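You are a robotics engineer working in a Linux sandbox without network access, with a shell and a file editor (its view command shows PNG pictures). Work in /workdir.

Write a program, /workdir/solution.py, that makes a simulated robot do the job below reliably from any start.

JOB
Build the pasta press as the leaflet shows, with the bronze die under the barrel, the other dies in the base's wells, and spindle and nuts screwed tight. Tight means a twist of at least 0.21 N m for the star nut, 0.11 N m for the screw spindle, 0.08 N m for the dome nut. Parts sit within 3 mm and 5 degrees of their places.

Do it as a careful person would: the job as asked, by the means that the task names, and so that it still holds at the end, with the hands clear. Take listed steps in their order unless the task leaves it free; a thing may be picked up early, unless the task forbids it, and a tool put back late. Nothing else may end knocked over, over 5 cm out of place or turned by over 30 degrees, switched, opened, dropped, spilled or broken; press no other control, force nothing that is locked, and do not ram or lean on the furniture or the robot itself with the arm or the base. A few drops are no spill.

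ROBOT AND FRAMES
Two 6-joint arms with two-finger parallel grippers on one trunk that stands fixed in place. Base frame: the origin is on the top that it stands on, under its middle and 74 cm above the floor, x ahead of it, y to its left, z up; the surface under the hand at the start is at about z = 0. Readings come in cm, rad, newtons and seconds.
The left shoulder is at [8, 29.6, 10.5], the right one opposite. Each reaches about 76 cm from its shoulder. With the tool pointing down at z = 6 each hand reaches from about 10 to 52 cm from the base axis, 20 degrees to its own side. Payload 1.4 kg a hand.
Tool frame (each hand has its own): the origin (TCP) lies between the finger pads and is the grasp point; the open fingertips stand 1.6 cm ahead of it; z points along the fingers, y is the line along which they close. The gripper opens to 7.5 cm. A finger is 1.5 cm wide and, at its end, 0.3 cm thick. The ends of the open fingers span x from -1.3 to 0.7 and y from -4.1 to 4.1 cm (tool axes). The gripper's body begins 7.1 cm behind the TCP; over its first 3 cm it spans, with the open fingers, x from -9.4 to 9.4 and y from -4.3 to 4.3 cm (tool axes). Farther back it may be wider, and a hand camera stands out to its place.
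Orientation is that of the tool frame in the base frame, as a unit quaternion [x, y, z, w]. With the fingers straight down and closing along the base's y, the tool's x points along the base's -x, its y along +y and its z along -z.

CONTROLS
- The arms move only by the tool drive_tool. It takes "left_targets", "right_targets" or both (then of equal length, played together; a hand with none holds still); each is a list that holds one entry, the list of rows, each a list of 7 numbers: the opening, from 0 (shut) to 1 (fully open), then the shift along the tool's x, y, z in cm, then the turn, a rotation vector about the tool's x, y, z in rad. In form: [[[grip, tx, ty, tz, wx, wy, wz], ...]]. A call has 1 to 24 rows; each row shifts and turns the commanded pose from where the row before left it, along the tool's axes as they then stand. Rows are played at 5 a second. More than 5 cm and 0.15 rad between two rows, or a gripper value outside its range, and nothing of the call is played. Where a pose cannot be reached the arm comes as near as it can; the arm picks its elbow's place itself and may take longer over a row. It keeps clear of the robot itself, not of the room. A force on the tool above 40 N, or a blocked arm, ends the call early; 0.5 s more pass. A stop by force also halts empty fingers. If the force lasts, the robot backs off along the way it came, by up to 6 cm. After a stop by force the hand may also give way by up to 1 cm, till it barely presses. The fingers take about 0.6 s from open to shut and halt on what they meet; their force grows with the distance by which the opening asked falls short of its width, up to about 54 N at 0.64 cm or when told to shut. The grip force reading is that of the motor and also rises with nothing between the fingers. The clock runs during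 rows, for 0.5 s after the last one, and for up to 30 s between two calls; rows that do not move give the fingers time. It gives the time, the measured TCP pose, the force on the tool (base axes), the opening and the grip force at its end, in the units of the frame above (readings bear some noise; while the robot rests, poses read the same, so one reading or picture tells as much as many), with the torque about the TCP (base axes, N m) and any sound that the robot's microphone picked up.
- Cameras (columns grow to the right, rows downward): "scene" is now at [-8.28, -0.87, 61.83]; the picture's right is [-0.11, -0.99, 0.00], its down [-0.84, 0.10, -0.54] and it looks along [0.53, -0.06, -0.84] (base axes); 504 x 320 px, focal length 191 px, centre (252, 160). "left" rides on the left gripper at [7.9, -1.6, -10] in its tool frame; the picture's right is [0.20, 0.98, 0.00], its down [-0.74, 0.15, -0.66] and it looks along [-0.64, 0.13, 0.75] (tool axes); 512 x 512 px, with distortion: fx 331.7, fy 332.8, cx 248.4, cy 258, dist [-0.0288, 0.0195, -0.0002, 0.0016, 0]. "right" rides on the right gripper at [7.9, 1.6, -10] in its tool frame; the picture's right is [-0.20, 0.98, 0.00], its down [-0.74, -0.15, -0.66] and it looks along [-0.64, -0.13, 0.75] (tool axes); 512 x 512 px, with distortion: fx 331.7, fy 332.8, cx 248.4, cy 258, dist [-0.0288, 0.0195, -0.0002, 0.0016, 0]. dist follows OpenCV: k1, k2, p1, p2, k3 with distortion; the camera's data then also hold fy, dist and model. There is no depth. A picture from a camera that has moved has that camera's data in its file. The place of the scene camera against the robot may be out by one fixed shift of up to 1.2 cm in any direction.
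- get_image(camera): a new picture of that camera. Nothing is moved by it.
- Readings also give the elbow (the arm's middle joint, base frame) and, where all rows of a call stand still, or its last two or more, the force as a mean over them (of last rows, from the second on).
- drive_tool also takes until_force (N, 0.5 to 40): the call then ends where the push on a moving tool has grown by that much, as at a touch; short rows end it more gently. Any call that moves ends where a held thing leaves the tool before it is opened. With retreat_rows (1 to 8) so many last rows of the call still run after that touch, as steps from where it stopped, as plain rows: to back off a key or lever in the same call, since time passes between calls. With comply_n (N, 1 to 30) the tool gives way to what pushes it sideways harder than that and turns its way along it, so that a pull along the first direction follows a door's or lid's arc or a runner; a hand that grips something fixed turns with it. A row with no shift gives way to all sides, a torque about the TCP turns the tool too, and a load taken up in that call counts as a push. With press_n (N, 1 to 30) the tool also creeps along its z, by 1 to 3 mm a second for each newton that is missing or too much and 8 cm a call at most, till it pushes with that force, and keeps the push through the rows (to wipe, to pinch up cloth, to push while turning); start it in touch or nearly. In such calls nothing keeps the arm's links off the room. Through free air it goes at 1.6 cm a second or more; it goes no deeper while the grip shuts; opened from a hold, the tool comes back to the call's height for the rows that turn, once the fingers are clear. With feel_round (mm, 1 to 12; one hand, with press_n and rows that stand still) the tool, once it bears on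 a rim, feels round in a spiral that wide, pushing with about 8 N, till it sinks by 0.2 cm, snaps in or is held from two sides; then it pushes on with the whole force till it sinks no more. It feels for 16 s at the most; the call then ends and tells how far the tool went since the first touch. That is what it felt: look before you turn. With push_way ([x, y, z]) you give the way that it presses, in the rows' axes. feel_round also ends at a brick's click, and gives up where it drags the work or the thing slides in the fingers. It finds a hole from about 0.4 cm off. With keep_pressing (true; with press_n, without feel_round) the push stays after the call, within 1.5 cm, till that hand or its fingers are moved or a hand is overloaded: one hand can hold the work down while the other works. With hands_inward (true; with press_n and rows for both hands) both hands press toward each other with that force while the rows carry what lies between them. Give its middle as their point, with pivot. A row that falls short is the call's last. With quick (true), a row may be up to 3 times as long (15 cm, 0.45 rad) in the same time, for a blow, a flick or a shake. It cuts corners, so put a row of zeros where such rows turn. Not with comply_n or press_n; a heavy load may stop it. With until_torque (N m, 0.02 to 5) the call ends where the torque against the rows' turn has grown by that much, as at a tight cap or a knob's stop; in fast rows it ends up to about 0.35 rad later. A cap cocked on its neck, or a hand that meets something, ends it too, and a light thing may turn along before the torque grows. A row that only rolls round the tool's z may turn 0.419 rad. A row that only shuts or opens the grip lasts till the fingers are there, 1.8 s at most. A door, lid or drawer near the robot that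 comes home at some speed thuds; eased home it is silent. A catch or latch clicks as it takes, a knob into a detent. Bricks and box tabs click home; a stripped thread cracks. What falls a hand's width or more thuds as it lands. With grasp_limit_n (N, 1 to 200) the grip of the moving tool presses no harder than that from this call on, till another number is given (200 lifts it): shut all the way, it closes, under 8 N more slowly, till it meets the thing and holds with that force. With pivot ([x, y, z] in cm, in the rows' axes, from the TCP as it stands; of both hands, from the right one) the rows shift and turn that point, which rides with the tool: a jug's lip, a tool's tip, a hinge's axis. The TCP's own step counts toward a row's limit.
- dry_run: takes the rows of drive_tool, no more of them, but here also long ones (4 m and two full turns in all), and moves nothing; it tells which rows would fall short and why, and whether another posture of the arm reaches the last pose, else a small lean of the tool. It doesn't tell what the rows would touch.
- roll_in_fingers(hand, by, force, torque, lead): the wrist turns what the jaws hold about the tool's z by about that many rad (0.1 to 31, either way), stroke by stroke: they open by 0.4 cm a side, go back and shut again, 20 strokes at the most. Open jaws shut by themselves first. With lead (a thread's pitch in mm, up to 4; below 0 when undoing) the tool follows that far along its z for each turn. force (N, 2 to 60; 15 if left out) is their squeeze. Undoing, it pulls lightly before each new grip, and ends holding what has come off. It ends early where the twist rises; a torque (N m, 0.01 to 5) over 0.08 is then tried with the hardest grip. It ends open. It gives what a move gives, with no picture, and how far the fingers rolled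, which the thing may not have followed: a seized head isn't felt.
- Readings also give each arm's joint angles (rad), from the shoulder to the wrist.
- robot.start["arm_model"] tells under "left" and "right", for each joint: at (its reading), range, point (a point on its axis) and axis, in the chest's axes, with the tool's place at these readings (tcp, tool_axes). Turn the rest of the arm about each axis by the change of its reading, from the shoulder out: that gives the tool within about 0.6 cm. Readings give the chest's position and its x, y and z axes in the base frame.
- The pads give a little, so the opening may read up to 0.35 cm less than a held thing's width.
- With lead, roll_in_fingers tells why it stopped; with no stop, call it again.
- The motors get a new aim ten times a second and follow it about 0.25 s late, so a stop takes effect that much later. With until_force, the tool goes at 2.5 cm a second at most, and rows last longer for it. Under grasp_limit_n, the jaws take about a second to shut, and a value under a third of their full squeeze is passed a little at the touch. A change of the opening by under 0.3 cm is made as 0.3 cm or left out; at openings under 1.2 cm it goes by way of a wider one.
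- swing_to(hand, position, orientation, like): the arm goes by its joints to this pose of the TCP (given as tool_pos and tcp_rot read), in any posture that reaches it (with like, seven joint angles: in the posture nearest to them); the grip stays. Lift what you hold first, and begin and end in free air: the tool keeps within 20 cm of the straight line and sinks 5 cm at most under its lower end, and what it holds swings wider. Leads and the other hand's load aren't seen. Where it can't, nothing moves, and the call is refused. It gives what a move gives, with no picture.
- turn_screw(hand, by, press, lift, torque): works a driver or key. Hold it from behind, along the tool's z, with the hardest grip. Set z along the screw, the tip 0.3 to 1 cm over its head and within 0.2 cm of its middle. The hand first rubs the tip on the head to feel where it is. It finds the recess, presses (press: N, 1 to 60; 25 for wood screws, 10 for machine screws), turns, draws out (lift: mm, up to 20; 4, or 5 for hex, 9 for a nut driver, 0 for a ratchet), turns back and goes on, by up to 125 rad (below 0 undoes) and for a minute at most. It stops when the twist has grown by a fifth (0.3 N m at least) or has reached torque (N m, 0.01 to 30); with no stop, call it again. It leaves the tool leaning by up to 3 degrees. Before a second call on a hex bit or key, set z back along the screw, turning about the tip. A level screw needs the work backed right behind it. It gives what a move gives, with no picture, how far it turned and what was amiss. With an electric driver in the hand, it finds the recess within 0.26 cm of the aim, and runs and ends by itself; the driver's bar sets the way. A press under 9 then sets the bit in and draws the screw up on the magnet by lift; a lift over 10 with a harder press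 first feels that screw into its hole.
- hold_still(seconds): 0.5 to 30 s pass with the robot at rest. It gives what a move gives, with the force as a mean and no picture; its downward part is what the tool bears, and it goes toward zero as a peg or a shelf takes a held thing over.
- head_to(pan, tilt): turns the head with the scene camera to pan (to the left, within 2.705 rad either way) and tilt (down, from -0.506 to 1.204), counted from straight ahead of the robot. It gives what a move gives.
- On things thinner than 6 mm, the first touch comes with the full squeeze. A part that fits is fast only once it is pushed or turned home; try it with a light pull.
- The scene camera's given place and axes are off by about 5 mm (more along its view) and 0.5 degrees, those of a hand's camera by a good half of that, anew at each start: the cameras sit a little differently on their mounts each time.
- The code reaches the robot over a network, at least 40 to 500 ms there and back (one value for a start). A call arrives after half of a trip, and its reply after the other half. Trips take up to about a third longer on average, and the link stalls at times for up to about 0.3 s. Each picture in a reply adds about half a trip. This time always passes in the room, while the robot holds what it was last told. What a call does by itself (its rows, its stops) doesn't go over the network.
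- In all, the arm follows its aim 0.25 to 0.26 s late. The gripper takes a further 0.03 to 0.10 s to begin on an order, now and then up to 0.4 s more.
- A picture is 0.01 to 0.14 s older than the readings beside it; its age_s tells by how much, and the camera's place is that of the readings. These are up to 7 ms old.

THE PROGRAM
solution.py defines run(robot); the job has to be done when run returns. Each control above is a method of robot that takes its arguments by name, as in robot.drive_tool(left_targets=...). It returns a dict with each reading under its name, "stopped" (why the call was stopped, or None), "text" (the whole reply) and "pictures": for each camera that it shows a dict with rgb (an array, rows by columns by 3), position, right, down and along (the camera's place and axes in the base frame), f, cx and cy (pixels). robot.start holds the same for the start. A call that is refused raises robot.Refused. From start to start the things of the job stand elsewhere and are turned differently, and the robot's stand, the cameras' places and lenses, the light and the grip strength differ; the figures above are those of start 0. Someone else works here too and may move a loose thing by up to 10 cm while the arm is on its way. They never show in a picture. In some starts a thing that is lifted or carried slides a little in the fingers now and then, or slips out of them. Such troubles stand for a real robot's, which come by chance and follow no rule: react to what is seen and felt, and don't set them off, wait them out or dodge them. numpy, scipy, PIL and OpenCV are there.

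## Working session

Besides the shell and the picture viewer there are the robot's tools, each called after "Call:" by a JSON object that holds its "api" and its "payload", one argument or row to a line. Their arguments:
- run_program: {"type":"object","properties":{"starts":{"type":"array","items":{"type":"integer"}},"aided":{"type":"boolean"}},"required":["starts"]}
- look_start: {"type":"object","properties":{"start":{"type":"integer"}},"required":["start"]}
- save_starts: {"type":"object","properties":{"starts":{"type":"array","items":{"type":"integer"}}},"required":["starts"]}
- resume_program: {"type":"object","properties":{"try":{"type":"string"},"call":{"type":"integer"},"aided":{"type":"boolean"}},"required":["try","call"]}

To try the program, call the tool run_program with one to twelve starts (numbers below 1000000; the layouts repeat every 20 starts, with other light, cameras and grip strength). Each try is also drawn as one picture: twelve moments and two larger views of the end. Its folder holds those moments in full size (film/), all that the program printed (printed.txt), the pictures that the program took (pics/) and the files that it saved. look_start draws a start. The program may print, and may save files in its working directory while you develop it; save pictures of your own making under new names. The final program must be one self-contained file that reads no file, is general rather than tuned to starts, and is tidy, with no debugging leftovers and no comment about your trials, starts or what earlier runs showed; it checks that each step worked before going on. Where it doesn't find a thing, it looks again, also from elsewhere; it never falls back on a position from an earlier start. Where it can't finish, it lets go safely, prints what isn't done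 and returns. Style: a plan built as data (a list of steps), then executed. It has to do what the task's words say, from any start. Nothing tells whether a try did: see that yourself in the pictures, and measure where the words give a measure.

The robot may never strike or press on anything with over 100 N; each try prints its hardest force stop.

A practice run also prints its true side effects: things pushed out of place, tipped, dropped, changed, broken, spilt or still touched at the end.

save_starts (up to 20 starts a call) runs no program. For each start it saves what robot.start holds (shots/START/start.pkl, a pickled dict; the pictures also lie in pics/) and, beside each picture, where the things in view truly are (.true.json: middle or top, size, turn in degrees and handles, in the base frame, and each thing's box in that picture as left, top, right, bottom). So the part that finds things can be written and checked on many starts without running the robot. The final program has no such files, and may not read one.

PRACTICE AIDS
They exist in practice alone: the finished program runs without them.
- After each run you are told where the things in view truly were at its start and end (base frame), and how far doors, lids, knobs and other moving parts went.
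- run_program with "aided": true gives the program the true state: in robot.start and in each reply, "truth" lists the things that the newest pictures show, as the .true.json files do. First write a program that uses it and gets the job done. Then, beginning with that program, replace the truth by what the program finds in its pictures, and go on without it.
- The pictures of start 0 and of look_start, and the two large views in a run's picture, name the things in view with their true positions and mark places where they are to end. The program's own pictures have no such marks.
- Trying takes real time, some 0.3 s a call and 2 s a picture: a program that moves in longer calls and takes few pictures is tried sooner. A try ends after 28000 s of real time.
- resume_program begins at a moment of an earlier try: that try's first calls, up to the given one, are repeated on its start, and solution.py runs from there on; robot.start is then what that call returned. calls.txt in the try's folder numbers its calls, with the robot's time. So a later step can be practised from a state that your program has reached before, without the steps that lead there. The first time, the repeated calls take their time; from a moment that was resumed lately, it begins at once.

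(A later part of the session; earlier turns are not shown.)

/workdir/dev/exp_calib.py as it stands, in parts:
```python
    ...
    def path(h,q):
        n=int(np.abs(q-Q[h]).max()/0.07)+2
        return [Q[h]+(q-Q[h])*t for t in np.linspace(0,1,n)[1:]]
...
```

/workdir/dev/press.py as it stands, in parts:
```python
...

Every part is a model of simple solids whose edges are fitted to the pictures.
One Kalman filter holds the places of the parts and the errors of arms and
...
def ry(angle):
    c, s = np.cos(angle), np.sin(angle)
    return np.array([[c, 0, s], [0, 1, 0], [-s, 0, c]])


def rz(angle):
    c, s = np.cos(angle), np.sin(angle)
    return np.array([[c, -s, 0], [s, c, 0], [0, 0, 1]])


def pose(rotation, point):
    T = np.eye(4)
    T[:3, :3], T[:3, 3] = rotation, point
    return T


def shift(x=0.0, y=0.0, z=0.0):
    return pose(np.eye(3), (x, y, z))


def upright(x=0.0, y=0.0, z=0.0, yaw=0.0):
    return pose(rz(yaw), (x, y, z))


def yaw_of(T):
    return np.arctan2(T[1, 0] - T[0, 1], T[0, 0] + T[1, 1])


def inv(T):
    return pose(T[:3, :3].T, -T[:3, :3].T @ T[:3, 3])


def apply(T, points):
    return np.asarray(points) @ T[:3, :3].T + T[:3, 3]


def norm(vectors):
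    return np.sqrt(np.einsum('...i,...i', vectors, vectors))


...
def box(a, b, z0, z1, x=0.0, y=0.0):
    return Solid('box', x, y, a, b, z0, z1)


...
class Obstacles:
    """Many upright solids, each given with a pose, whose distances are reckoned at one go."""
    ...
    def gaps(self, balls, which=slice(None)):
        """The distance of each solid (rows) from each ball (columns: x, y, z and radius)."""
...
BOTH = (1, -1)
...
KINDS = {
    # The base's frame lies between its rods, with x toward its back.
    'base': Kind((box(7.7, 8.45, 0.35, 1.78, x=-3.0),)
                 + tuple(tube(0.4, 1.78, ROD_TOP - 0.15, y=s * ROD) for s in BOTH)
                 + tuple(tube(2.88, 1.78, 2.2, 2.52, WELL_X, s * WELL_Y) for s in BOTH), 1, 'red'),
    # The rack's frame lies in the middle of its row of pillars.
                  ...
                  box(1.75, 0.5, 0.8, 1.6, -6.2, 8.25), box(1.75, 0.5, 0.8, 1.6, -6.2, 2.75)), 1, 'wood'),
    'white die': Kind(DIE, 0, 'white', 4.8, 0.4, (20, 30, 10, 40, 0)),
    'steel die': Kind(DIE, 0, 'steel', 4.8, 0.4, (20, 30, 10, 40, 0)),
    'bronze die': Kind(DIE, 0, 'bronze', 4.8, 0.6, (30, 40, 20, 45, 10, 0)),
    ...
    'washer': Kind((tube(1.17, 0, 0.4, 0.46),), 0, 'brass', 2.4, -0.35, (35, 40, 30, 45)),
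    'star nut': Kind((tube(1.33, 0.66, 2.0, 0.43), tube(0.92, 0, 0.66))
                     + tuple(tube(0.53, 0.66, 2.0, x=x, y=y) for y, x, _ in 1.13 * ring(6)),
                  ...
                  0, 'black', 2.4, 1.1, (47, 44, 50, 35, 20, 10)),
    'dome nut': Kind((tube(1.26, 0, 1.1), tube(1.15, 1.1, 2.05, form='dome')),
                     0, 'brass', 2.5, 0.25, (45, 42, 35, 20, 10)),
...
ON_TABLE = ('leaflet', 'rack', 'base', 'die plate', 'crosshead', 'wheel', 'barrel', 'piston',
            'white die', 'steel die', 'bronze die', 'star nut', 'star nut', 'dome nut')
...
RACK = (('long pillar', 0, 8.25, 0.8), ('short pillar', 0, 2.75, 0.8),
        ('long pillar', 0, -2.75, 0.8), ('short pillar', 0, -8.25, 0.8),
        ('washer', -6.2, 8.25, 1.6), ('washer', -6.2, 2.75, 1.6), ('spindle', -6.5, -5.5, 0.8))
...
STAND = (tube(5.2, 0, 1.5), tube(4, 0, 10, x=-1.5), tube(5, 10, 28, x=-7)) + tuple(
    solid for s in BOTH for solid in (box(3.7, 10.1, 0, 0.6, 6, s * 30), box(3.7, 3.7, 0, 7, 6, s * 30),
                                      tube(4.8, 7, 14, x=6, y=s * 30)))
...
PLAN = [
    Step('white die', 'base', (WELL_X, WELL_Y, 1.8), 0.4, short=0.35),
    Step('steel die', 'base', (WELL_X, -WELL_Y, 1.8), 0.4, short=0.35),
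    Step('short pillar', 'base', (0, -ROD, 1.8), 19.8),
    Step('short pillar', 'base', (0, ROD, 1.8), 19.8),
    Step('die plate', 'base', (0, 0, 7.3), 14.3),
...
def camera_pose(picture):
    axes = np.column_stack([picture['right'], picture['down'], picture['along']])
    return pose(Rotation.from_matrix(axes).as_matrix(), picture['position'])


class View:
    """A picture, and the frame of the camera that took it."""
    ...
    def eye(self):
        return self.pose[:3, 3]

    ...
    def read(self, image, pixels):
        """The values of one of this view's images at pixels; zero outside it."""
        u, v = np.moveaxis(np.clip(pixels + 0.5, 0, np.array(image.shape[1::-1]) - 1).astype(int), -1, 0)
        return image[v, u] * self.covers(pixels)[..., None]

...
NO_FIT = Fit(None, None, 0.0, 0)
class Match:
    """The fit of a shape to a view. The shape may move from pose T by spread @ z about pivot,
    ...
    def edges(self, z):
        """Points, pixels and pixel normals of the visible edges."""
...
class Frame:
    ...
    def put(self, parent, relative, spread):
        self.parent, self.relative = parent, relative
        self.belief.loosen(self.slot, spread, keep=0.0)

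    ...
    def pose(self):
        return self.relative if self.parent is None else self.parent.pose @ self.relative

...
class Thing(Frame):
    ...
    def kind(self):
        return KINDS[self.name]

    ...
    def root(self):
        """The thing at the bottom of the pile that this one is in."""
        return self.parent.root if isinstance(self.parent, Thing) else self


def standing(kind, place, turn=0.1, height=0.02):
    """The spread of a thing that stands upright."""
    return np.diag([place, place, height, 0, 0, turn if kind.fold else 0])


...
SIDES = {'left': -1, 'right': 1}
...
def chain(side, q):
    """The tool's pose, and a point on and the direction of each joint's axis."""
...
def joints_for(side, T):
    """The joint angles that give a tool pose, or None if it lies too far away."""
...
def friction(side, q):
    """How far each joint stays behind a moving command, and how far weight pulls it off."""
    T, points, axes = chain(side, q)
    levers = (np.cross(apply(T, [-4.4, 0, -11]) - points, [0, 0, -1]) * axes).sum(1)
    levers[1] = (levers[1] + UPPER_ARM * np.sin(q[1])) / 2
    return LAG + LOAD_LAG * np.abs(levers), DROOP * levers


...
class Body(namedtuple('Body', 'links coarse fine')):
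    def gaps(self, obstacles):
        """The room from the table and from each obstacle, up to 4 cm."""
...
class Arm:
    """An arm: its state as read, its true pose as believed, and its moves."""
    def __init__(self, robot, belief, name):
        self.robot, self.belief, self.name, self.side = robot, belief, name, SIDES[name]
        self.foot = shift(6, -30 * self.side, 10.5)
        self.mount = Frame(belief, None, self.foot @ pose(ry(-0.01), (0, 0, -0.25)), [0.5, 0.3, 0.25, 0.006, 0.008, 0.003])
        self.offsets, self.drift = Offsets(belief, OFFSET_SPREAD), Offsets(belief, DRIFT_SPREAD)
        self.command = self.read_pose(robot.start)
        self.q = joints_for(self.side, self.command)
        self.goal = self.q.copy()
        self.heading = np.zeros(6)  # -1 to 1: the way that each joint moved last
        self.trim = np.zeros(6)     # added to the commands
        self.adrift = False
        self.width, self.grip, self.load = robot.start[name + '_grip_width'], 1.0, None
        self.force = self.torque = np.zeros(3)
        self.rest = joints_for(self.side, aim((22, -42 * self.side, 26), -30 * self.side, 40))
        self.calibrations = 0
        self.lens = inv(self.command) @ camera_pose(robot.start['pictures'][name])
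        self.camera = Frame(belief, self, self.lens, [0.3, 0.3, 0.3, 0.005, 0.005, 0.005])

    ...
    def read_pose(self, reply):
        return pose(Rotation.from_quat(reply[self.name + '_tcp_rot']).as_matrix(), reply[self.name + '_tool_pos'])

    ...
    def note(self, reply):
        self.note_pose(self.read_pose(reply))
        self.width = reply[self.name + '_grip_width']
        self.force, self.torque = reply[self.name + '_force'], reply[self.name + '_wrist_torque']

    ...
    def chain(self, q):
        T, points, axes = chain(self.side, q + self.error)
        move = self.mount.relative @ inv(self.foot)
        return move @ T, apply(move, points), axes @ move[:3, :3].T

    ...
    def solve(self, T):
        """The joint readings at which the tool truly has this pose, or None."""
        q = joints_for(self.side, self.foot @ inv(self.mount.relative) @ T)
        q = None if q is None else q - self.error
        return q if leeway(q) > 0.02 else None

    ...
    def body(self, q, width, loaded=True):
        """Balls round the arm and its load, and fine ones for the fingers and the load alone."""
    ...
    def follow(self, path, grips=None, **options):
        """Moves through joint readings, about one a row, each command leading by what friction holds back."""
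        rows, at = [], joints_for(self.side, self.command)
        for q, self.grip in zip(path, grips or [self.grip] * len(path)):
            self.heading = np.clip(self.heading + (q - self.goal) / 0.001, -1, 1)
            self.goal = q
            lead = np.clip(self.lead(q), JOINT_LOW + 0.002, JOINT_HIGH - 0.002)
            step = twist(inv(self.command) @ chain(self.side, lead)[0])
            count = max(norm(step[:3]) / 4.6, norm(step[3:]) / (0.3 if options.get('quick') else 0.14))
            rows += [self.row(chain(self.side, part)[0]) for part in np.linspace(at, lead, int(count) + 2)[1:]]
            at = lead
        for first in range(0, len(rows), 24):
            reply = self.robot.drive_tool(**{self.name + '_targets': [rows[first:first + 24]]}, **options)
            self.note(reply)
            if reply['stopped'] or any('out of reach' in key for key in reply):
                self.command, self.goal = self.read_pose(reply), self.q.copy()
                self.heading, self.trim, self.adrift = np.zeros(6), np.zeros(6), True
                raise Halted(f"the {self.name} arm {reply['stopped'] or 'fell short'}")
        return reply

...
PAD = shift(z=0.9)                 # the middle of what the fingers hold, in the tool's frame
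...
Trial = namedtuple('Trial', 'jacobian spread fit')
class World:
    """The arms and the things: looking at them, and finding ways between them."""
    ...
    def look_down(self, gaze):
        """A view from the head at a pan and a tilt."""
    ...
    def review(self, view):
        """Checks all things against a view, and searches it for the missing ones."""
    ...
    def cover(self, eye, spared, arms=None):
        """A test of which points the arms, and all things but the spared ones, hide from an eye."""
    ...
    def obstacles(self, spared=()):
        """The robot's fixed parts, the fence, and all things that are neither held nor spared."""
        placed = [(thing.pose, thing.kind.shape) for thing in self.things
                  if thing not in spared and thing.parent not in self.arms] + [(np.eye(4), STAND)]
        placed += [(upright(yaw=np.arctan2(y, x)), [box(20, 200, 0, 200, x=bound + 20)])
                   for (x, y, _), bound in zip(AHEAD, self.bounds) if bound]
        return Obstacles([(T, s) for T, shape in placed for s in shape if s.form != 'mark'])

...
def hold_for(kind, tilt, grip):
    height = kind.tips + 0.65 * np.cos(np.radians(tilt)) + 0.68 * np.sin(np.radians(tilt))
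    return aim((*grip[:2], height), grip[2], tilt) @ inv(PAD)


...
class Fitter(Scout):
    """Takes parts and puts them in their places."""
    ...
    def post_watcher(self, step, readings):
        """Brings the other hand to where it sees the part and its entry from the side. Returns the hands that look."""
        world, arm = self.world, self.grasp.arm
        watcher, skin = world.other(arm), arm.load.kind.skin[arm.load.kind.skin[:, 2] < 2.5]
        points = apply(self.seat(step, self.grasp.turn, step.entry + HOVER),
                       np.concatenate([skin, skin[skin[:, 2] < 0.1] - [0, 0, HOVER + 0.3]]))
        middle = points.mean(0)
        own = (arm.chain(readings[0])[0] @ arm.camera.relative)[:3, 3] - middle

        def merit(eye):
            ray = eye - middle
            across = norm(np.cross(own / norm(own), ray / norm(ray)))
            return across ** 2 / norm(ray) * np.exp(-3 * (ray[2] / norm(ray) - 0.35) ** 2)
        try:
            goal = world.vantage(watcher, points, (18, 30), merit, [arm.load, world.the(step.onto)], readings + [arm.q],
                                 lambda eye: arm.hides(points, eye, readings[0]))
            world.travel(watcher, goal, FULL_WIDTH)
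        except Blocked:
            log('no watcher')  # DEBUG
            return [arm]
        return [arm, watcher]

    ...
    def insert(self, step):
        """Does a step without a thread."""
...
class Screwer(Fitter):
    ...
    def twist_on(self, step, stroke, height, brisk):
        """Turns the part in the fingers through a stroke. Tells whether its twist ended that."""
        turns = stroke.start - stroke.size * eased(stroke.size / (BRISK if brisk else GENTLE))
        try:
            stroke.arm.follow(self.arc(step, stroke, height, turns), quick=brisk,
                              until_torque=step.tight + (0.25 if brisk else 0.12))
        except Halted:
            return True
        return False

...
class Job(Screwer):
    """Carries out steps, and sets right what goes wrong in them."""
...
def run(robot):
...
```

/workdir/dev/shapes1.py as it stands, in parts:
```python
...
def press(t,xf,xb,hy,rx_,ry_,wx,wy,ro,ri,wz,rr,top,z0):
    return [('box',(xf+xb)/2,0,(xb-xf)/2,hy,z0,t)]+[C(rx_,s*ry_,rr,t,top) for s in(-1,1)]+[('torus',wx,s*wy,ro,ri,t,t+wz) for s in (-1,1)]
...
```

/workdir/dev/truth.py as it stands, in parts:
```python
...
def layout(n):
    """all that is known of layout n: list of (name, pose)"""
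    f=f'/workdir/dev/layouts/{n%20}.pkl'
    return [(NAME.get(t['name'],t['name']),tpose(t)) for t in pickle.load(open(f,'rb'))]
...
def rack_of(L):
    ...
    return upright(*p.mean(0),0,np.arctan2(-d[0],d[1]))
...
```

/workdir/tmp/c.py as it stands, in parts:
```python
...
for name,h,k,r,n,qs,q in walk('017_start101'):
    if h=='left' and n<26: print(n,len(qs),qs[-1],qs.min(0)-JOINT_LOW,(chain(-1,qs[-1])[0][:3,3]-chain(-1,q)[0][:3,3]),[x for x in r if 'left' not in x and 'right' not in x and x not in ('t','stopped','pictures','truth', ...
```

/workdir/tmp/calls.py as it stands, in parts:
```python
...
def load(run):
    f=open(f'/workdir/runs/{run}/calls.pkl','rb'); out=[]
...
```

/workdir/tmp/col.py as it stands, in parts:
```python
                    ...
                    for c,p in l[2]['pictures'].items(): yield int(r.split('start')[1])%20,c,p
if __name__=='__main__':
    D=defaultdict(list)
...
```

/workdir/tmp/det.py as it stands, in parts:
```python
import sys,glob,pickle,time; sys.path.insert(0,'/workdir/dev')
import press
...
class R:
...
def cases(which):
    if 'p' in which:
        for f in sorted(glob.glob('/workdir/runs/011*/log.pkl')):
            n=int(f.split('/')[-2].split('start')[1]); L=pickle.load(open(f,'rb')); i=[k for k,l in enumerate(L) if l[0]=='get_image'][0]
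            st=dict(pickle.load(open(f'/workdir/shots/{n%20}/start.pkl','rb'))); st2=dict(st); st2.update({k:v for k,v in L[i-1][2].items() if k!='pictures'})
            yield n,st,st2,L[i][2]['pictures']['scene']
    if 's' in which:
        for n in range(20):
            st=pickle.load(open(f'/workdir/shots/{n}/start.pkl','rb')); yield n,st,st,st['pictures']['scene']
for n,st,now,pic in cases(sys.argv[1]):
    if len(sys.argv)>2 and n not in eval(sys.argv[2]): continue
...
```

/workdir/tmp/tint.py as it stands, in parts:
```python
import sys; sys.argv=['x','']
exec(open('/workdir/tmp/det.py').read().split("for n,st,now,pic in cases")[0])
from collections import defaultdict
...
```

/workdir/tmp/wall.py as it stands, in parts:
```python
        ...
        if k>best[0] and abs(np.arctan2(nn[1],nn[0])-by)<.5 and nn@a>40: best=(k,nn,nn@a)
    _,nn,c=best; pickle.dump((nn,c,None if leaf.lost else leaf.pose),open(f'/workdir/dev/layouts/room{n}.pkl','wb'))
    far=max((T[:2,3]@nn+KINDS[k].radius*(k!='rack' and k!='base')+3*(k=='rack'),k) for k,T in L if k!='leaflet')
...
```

```bash
cd /workdir && cat > tmp/full.py <<'E'
"""complete layouts: truth + detection + guesses -> dev/layouts/full{n}.pkl"""
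import sys; N=eval(sys.argv[1]); sys.argv=['x','']
exec(open('/workdir/tmp/det.py').read().split("for n,st,now,pic in cases")[0])
R.head_to=lambda s,**k:None
pics={}
for n,st,now,pic in cases('sp'): pics.setdefault(n%20,[]).append((st,now,pic))
for n in N:
    L=[(k,T) for k,T in layout(n) if k!='leaflet']; rack=rack_of(L); L=[(k,T) for k,T in L if k in ON_TABLE]+[('rack',rack),('leaflet',pickle.load(open(f'/workdir/dev/layouts/room{n}.pkl','rb'))[2])]
    note=[]
    for st,now,pic in pics[n]:
        w=World(R(st,pic))
        for a in w.arms: a.note(now)
        for k,T in L:
            t=next(t for t in w.missing if t.name==k); t.put(None,T,standing(t.kind,.05,.01)); t.lost=False
        miss=w.missing; v=w.look_down((0,1)); w.forget=lambda t:None; w.review(v)
        for t in miss:
            if not t.lost: L.append((t.name,t.pose)); note.append('seen '+t.name)
    B=dict(L)['base']; rng=np.random.default_rng(n)
    for t in w.missing:
        lo,hi={'star nut':((-28,22),(-8,44)),'steel die':((-3,35),(14,46)),'dome nut':((-15,-44),(-8,-28)),'white die':((-13,-24),(11,-15)),'wheel':((-13,-46),(13,-40)),'barrel':((-6,-34),(12,-28))}[t.name]
        w.bounds*=0
        while True:
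            T=B@shift(*rng.uniform(lo,hi))
            if w.obstacles().gaps(np.array([[*T[:2,3],.5,t.kind.radius]])).min()>3.0: break
        t.put(None,T,np.zeros(6)); t.lost=False; L.append((t.name,T)); note.append(f'guess {t.name} {T[:2,3].round()}')
    pickle.dump(L,open(f'/workdir/dev/layouts/full{n}.pkl','wb')); print(n,note,flush=True)
E
(python3 tmp/full.py "range(10)" > tmp/o1.txt 2>&1 & python3 tmp/full.py "range(10,20)" > tmp/o2.txt 2>&1; wait; cat tmp/o1.txt tmp/o2.txt)
cat > dev/oracle.py <<'E'
"""kinematic stand-in with perfect vision: runs the whole logic offline. usage: oracle.py "[layouts]" [events] """
import sys,pickle,copy,time,traceback; sys.path.insert(0,'/workdir/dev')
import press
from press import *
np.set_printoptions(precision=2,suppress=True,linewidth=170)
class Obj:
    def __init__(s,name,T): s.name,s.T,s.kind,s.thread,s.home=name,T,KINDS[name],None,T
class Oracle:
    class Refused(Exception): pass
    def __init__(s,n,events={}):
        s.start=pickle.load(open(f'/workdir/shots/{n}/start.pkl','rb')); s.t=0; s.n=0; s.pics=0; s.events=dict(events); s.slow=0
        s.objs=[Obj(k,T) for k,T in pickle.load(open(f'/workdir/dev/layouts/full{n}.pkl','rb'))]
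        s.objs+=[Obj(k,s.the('rack').T@shift(*p)) for k,*p in RACK]
        s.T={h:pose(Rotation.from_quat(s.start[h+'_tcp_rot']).as_matrix(),s.start[h+'_tool_pos']) for h in SIDES}; s.w={h:7.5 for h in SIDES}
        s.q={h:joints_for(SIDES[h],s.T[h]) for h in SIDES}; s.held={h:None for h in SIDES}; s.tq={h:0 for h in SIDES}
        s.wall=upright(yaw=np.radians(40))@shift(80) if n in(0,11) else shift(90); s.hits={}; s.travelling=False; s.k=-1; s.gaze=None
    def the(s,name): return next(o for o in s.objs if o.name==name)
    def arm(s,h): return s.job.world.arms[h=='right']
    def seat(s): st=PLAN[s.k]; return s.the(st.onto).T@shift(*st.seat)
    def reply(s,stopped=None):
        r={'stopped':stopped,'t':s.t}; s.n+=1; s.t+=.3
        for h in SIDES:
            T=chain(SIDES[h],s.q[h])[0]
            r[h+'_tcp_rot']=Rotation.from_matrix(T[:3,:3]).as_quat(); r[h+'_tool_pos']=T[:3,3]; r[h+'_grip_width']=s.w[h]
            r[h+'_force']=[0,0,0]; r[h+'_wrist_torque']=[0,0,.1+s.tq[h]]
        return r
    def drop(s,h,aside=0):
        o=s.held[h][0]; s.held[h]=None; s.tq[h]=0; st=PLAN[s.k]; M=inv(s.seat())@o.T
        if o.thread is not None: return
        if norm(M[:2,3])<.5 and M[2,3]<st.entry+.2: o.T=s.seat()@upright(z=st.short*(st.pitch>0),yaw=yaw_of(M))
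        elif norm((o.T-o.home)[:2,3])<1 and not aside: o.T=o.home
        else:
            ob=Obstacles([(p.T,x) for p in s.objs if p is not o for x in p.kind.shape if x.form!='mark']+[(np.eye(4),x) for x in STAND]); p=o.T[:2,3]; rng=np.random.default_rng(0); r=0
            while ob.gaps(np.array([[*p,.5,o.kind.radius]])).min()<(2 if aside else 0): r+=.2; p=o.T[:2,3]+rng.normal(0,r,2)
            o.T=upright(*p,0,yaw_of(o.T))
    def step(s,h,width):
        arm=s.arm(h); q=joints_for(SIDES[h],s.T[h]); lag,droop=friction(SIDES[h],q); q=q+droop; s.q[h]=np.clip(s.q[h],q-lag,q+lag)
        T=arm.chain(s.q[h])[0]
        if s.held[h] and width>s.held[h][0].kind.width: s.drop(h)
        if not s.held[h] and width==0:
            pad=(T@PAD)[:3,3]
            for o in s.objs:
                l=apply(inv(o.T),pad)
                if o.kind.width and abs(l[2]-(hold_for(o.kind,40,o.kind.grips[0])@PAD)[2,3])<.6 and any(norm(l[:2]-np.array(g[:2])*k)<.7 for g in o.kind.grips for k in BOTH) and s.w[h]>o.kind.width-.2: s.held[h]=[o,inv(T)@o.T]; break
        s.w[h]=width
        if s.held[h]:
            o,rel=s.held[h]; s.w[h]=o.kind.width-.05; st=PLAN[s.k]; M=inv(s.seat())@T@rel; z=M[2,3]
            if o.thread is not None:
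                o.thread+=np.angle(np.exp(1j*(yaw_of(T@rel)-yaw_of(o.T))))*st.pitch/2/np.pi; z=max(o.thread,0); s.tq[h]=max(-o.thread,0)/st.pitch*2*np.pi*1.7; o.tq=max(getattr(o,'tq',0),s.tq[h]); s.slow+=.2
            elif norm(M[:2,3])<.5 and z<st.short*(st.pitch>0):
                z=st.short*(st.pitch>0); o.thread=z if st.pitch else None
            if z!=M[2,3]:
                T=shift(z=z-M[2,3])@T; q=arm.solve(T); s.q[h]=s.q[h] if q is None else q
            o.T=T@rel
        if s.travelling:
            o=s.held[h] and s.held[h][0]; placed=[(p.name,p.T,x) for p in s.objs if p is not o for x in p.kind.shape if x.form!='mark']+[('wall',s.wall,box(20,200,0,200))]
            g=arm.body(s.q[h],s.w[h]).gaps(Obstacles([p[1:] for p in placed])); k=np.argmin(g)
            if g[k]<-.15: key=(s.k,h,placed[k-1][0] if k else 'table'); s.hits[key]=min(s.hits.get(key,0),round(float(g[k]),1))
    def drive_tool(s,**k):
        for h in SIDES:
            rows=k.get(h+'_targets',[[]])[0]; assert len(rows)<=24; t0=s.tq[h]; f=3 if k.get('quick') else 1
            for row in rows:
                assert norm(np.array(row[1:4]))<=5*f and norm(np.array(row[4:]))<=.15*f and 0<=row[0]<=1
                s.T[h]=s.T[h]@pose(Rotation.from_rotvec(row[4:]).as_matrix(),row[1:4]); s.t+=.2; s.step(h,row[0]*7.5); stop=None
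                if s.tq[h]-t0>k.get('until_torque',9): stop='torque'
                ev=s.events.get(s.k)
                if s.held[h] and ev and ev[0]=='drop':
                    s.events[s.k]=('drop',ev[1]-1)
                    if ev[1]<=0: s.drop(h,1); s.w[h]=0; del s.events[s.k]; stop='the held thing left the tool'
                if stop: s.T[h]=chain(SIDES[h],s.q[h])[0]; s.t+=.5; return s.reply(stop)
        s.t+=.5; return s.reply()
    def swing_to(s,hand,position,orientation,like):
        s.T[hand]=pose(Rotation.from_quat(orientation).as_matrix(),position); s.t+=1; return s.reply()
    def head_to(s,pan,tilt): s.gaze=(pan,tilt); return s.reply()
    def get_image(s,camera):
        p=dict(s.start['pictures'][camera]); T=camera_pose(p); s.pics+=1; s.n+=1; s.t+=.3
        if camera=='scene': p0,t0=s.start['head pan, tilt']; T=pose(rz(s.gaze[0])@ry(s.gaze[1]-t0)@rz(-p0)@T[:3,:3],T[:3,3])
        else: T=chain(SIDES[camera],s.q[camera])[0]@s.arm(camera).lens
        p['right'],p['down'],p['along'],p['position']=T[:3].T
        return {'pictures':{camera:p}}
O=[None]
def observe(w,view,thing,suspect=False):
    m=Match(view,thing.kind.lines or thing.kind.shape,thing.pose,np.zeros((6,1)),thing.middle,w.cover(view.eye,[thing]))
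    if len(m.edges(np.zeros(1))[0])<(12 if view.camera is w.head else 20): return None
    o=min((o for o in O[0].objs if o.name==thing.name),key=lambda o:norm((o.T-thing.pose)[:3,3]))
    if norm((o.T-thing.pose)[:3,3])>1.5: return .1
    T=o.T if thing.kind.fold else o.T@upright(yaw=yaw_of(inv(o.T)@thing.pose))
    thing.relative=T if thing.parent is None else inv(thing.parent.pose)@T
    return .85
def options(w,view,thing,cells):
    for o in O[0].objs:
        if o.name==thing.name and o.T[2,3]<.2 and norm(cells-o.T[:3,3]).min()<1.5: yield .9,o.name,o.T
View._map_edges=lambda s:None; World.observe=observe; World.options=options; World.trial=lambda *a:Trial(None,None,NO_FIT)
_travel=World.travel; _rise=Arm.rise; _init=Job.__init__; _do=Job.do; _hover=Fitter.hover
def watched(f):
    def g(*a,**k):
        O[0].travelling=True
        try: return f(*a,**k)
        finally: O[0].travelling=False
    return g
World.travel=watched(_travel); Arm.rise=watched(_rise)
def init(j,robot): _init(j,robot); robot.job=j
def do(j,step): O[0].k+=1; return _do(j,step)
def hover(j,thing,grasp):
    s=O[0]; ev=s.events.get(s.k)
    if ev and ev[0]=='move':
        del s.events[s.k]; name=ev[1] or thing.root.name; o=min((o for o in s.objs if o.name==name),key=lambda o:norm((o.T-thing.pose)[:3,3])); rng=np.random.default_rng(s.k)
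        group=[p for p in s.objs if p is o or p.T[2,3]>.5 and name in('rack','base') and norm((p.T-o.T)[:2,3])<11]
        ob=Obstacles([(p.T,x) for p in s.objs if p not in group for x in p.kind.shape if x.form!='mark']+[(np.eye(4),x) for x in STAND])
        for _ in range(200):
            d=shift(*(rz(rng.uniform(0,7))[:,0]*rng.uniform(4,10)))
            if ob.gaps(np.insert(apply(d@o.T,o.kind.skin),3,0,1)).min()>2.5: break
        else: d=np.eye(4)
        for p in group: p.T=d@p.T; p.home=d@p.home
    return _hover(j,thing,grasp)
Job.__init__=init; Job.do=do; Fitter.hover=hover
if __name__=='__main__':
  for n in eval(sys.argv[1]):
    s=O[0]=Oracle(n,eval(sys.argv[2]) if len(sys.argv)>2 else {}); f=open(f'/workdir/tmp/w/oracle{n}.txt','w'); notes=[]; t0=time.process_time()
    def log(*a):
        print(s.n,f'{s.t:.0f} cpu {time.process_time()-t0:.0f}',*a,file=f,flush=True)
        if a[0] in('TROUBLE','no watcher'): notes.append(f'{s.k}: {a[-1]}')
        if a[0]=='grasp' and (a[4] or a[2]>4): notes.append(f'{s.k}: {"staged" if a[4] else ""} {a[2]:.1f}')
        if a[0]=='stroke': notes.append(f'{a[1][0]}{a[3]:.0f}')
        if a[0]=='search': notes.append('s')
    press.log=log; press.print=lambda *a:notes.append(' '.join(map(str,a))[:70]) if 'Stopped' in a[0] or 'clear' in a[0] else None
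    try: run(s)
    except Exception: notes.append(traceback.format_exc()[-700:])
    print(n,f'sim {s.t:.0f} (gripped {s.slow:.0f}) calls {s.n} pics {s.pics} cpu {time.process_time()-t0:.0f}',notes,s.hits,[round(o.tq,2) for o in s.objs if hasattr(o,'tq')],flush=True)
E
timeout 400 python3 dev/oracle.py "[1]"
```

```text
0 ['seen dome nut']
1 []
2 ['seen dome nut']
3 ['guess star nut [18. 42.]']
4 ['seen dome nut']
5 ['seen dome nut', 'seen star nut']
6 []
7 ['seen dome nut']
8 ['seen dome nut', 'guess star nut [16. 60.]']
9 ['seen dome nut']
10 ['seen dome nut']
11 ['seen star nut', 'guess dome nut [ 61. -49.]']
12 ['seen dome nut', 'guess star nut [12. 54.]']
13 ['seen dome nut']
14 ['guess steel die [43. 49.]', 'guess star nut [18. 51.]', 'guess star nut [17. 44.]']
15 ['seen dome nut', 'guess steel die [51. 50.]', 'guess star nut [18. 35.]']
16 ['guess steel die [47. 47.]', 'guess star nut [30. 50.]', 'guess dome nut [ 22. -32.]']
17 ['seen dome nut', 'guess steel die [32. 49.]']
18 ['seen dome nut', 'guess star nut [ 7. 46.]']
19 ['seen dome nut', 'guess steel die [42. 53.]', 'guess star nut [16. 46.]']
1 sim 1810 (gripped 296) calls 826 pics 217 cpu 61 ['5:  5.1', 'l110', 'l120', 'l120', '17: staged 0.3', 'l110'] {} [np.float64(0.44), np.float64(0.28), np.float64(0.48), np.float64(0.32)]
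```

```bash
cd /workdir; ls -la src dev; wc -l src/*
```

```text
dev:
total 228
drwxr-xr-x 4 agent agent   4096 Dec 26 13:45 .
drwxr-xr-x 9 agent agent   4096 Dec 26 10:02 ..
drwxr-xr-x 2 agent agent   4096 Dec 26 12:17 __pycache__
-rw-r--r-- 1 agent agent   2965 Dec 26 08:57 body.py
-rw-r--r-- 1 agent agent   1674 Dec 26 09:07 bundle.py
-rw-r--r-- 1 agent agent     32 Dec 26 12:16 cfg.json
-rw-r--r-- 1 agent agent   1566 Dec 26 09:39 collect.py
-rw-r--r-- 1 agent agent    793 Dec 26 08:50 draw.py
-rw-r--r-- 1 agent agent   2826 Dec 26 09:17 exp_calib.py
-rw-r--r-- 1 agent agent   1254 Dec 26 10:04 exp_fine.py
-rw-r--r-- 1 agent agent   1083 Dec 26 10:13 exp_lag.py
-rw-r--r-- 1 agent agent   2332 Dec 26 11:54 exp_nut.py
-rw-r--r-- 1 agent agent   3575 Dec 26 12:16 exp_sp.py
-rw-r--r-- 1 agent agent   1466 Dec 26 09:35 fake.py
-rw-r--r-- 1 agent agent    651 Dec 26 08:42 harness.py
-rw-r--r-- 1 agent agent   2323 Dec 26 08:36 kin.py
-rw-r--r-- 1 agent agent    769 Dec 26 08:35 kin0.py
drwxr-xr-x 2 agent agent   4096 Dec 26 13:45 layouts
-rw-r--r-- 1 agent agent   8705 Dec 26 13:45 oracle.py
-rw-r--r-- 1 agent agent 105801 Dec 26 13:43 press.py
-rw-r--r-- 1 agent agent   3284 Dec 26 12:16 rig.py
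-rw-r--r-- 1 agent agent    598 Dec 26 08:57 shapes0.py
-rw-r--r-- 1 agent agent   3432 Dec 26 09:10 shapes1.py
-rw-r--r-- 1 agent agent    705 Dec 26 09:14 shapes2.py
-rw-r--r-- 1 agent agent   1171 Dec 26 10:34 steps.py
-rw-r--r-- 1 agent agent   2202 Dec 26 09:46 truth.py
-rw-r--r-- 1 agent agent  12401 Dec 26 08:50 vis.py

src:
total 124
drwxr-xr-x 2 agent agent  4096 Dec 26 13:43 .
drwxr-xr-x 9 agent agent  4096 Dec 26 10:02 ..
-rw-r--r-- 1 agent agent  7629 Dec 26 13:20 10_geometry.py
-rw-r--r-- 1 agent agent  6220 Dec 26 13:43 20_parts.py
-rw-r--r-- 1 agent agent  1847 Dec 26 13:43 25_plan.py
-rw-r--r-- 1 agent agent 15035 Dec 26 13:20 30_vision.py
-rw-r--r-- 1 agent agent  3734 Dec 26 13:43 40_belief.py
-rw-r--r-- 1 agent agent 18335 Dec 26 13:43 50_arm.py
-rw-r--r-- 1 agent agent 19549 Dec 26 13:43 60_world.py
-rw-r--r-- 1 agent agent  7973 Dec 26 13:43 70_planner.py
-rw-r--r-- 1 agent agent  5019 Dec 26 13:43 75_scout.py
-rw-r--r-- 1 agent agent 20460 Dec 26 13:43 80_job.py
   219 src/10_geometry.py
   109 src/20_parts.py
    40 src/25_plan.py
   285 src/30_vision.py
    99 src/40_belief.py
   352 src/50_arm.py
   371 src/60_world.py
   147 src/70_planner.py
   107 src/75_scout.py
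   416 src/80_job.py
  2145 total
```

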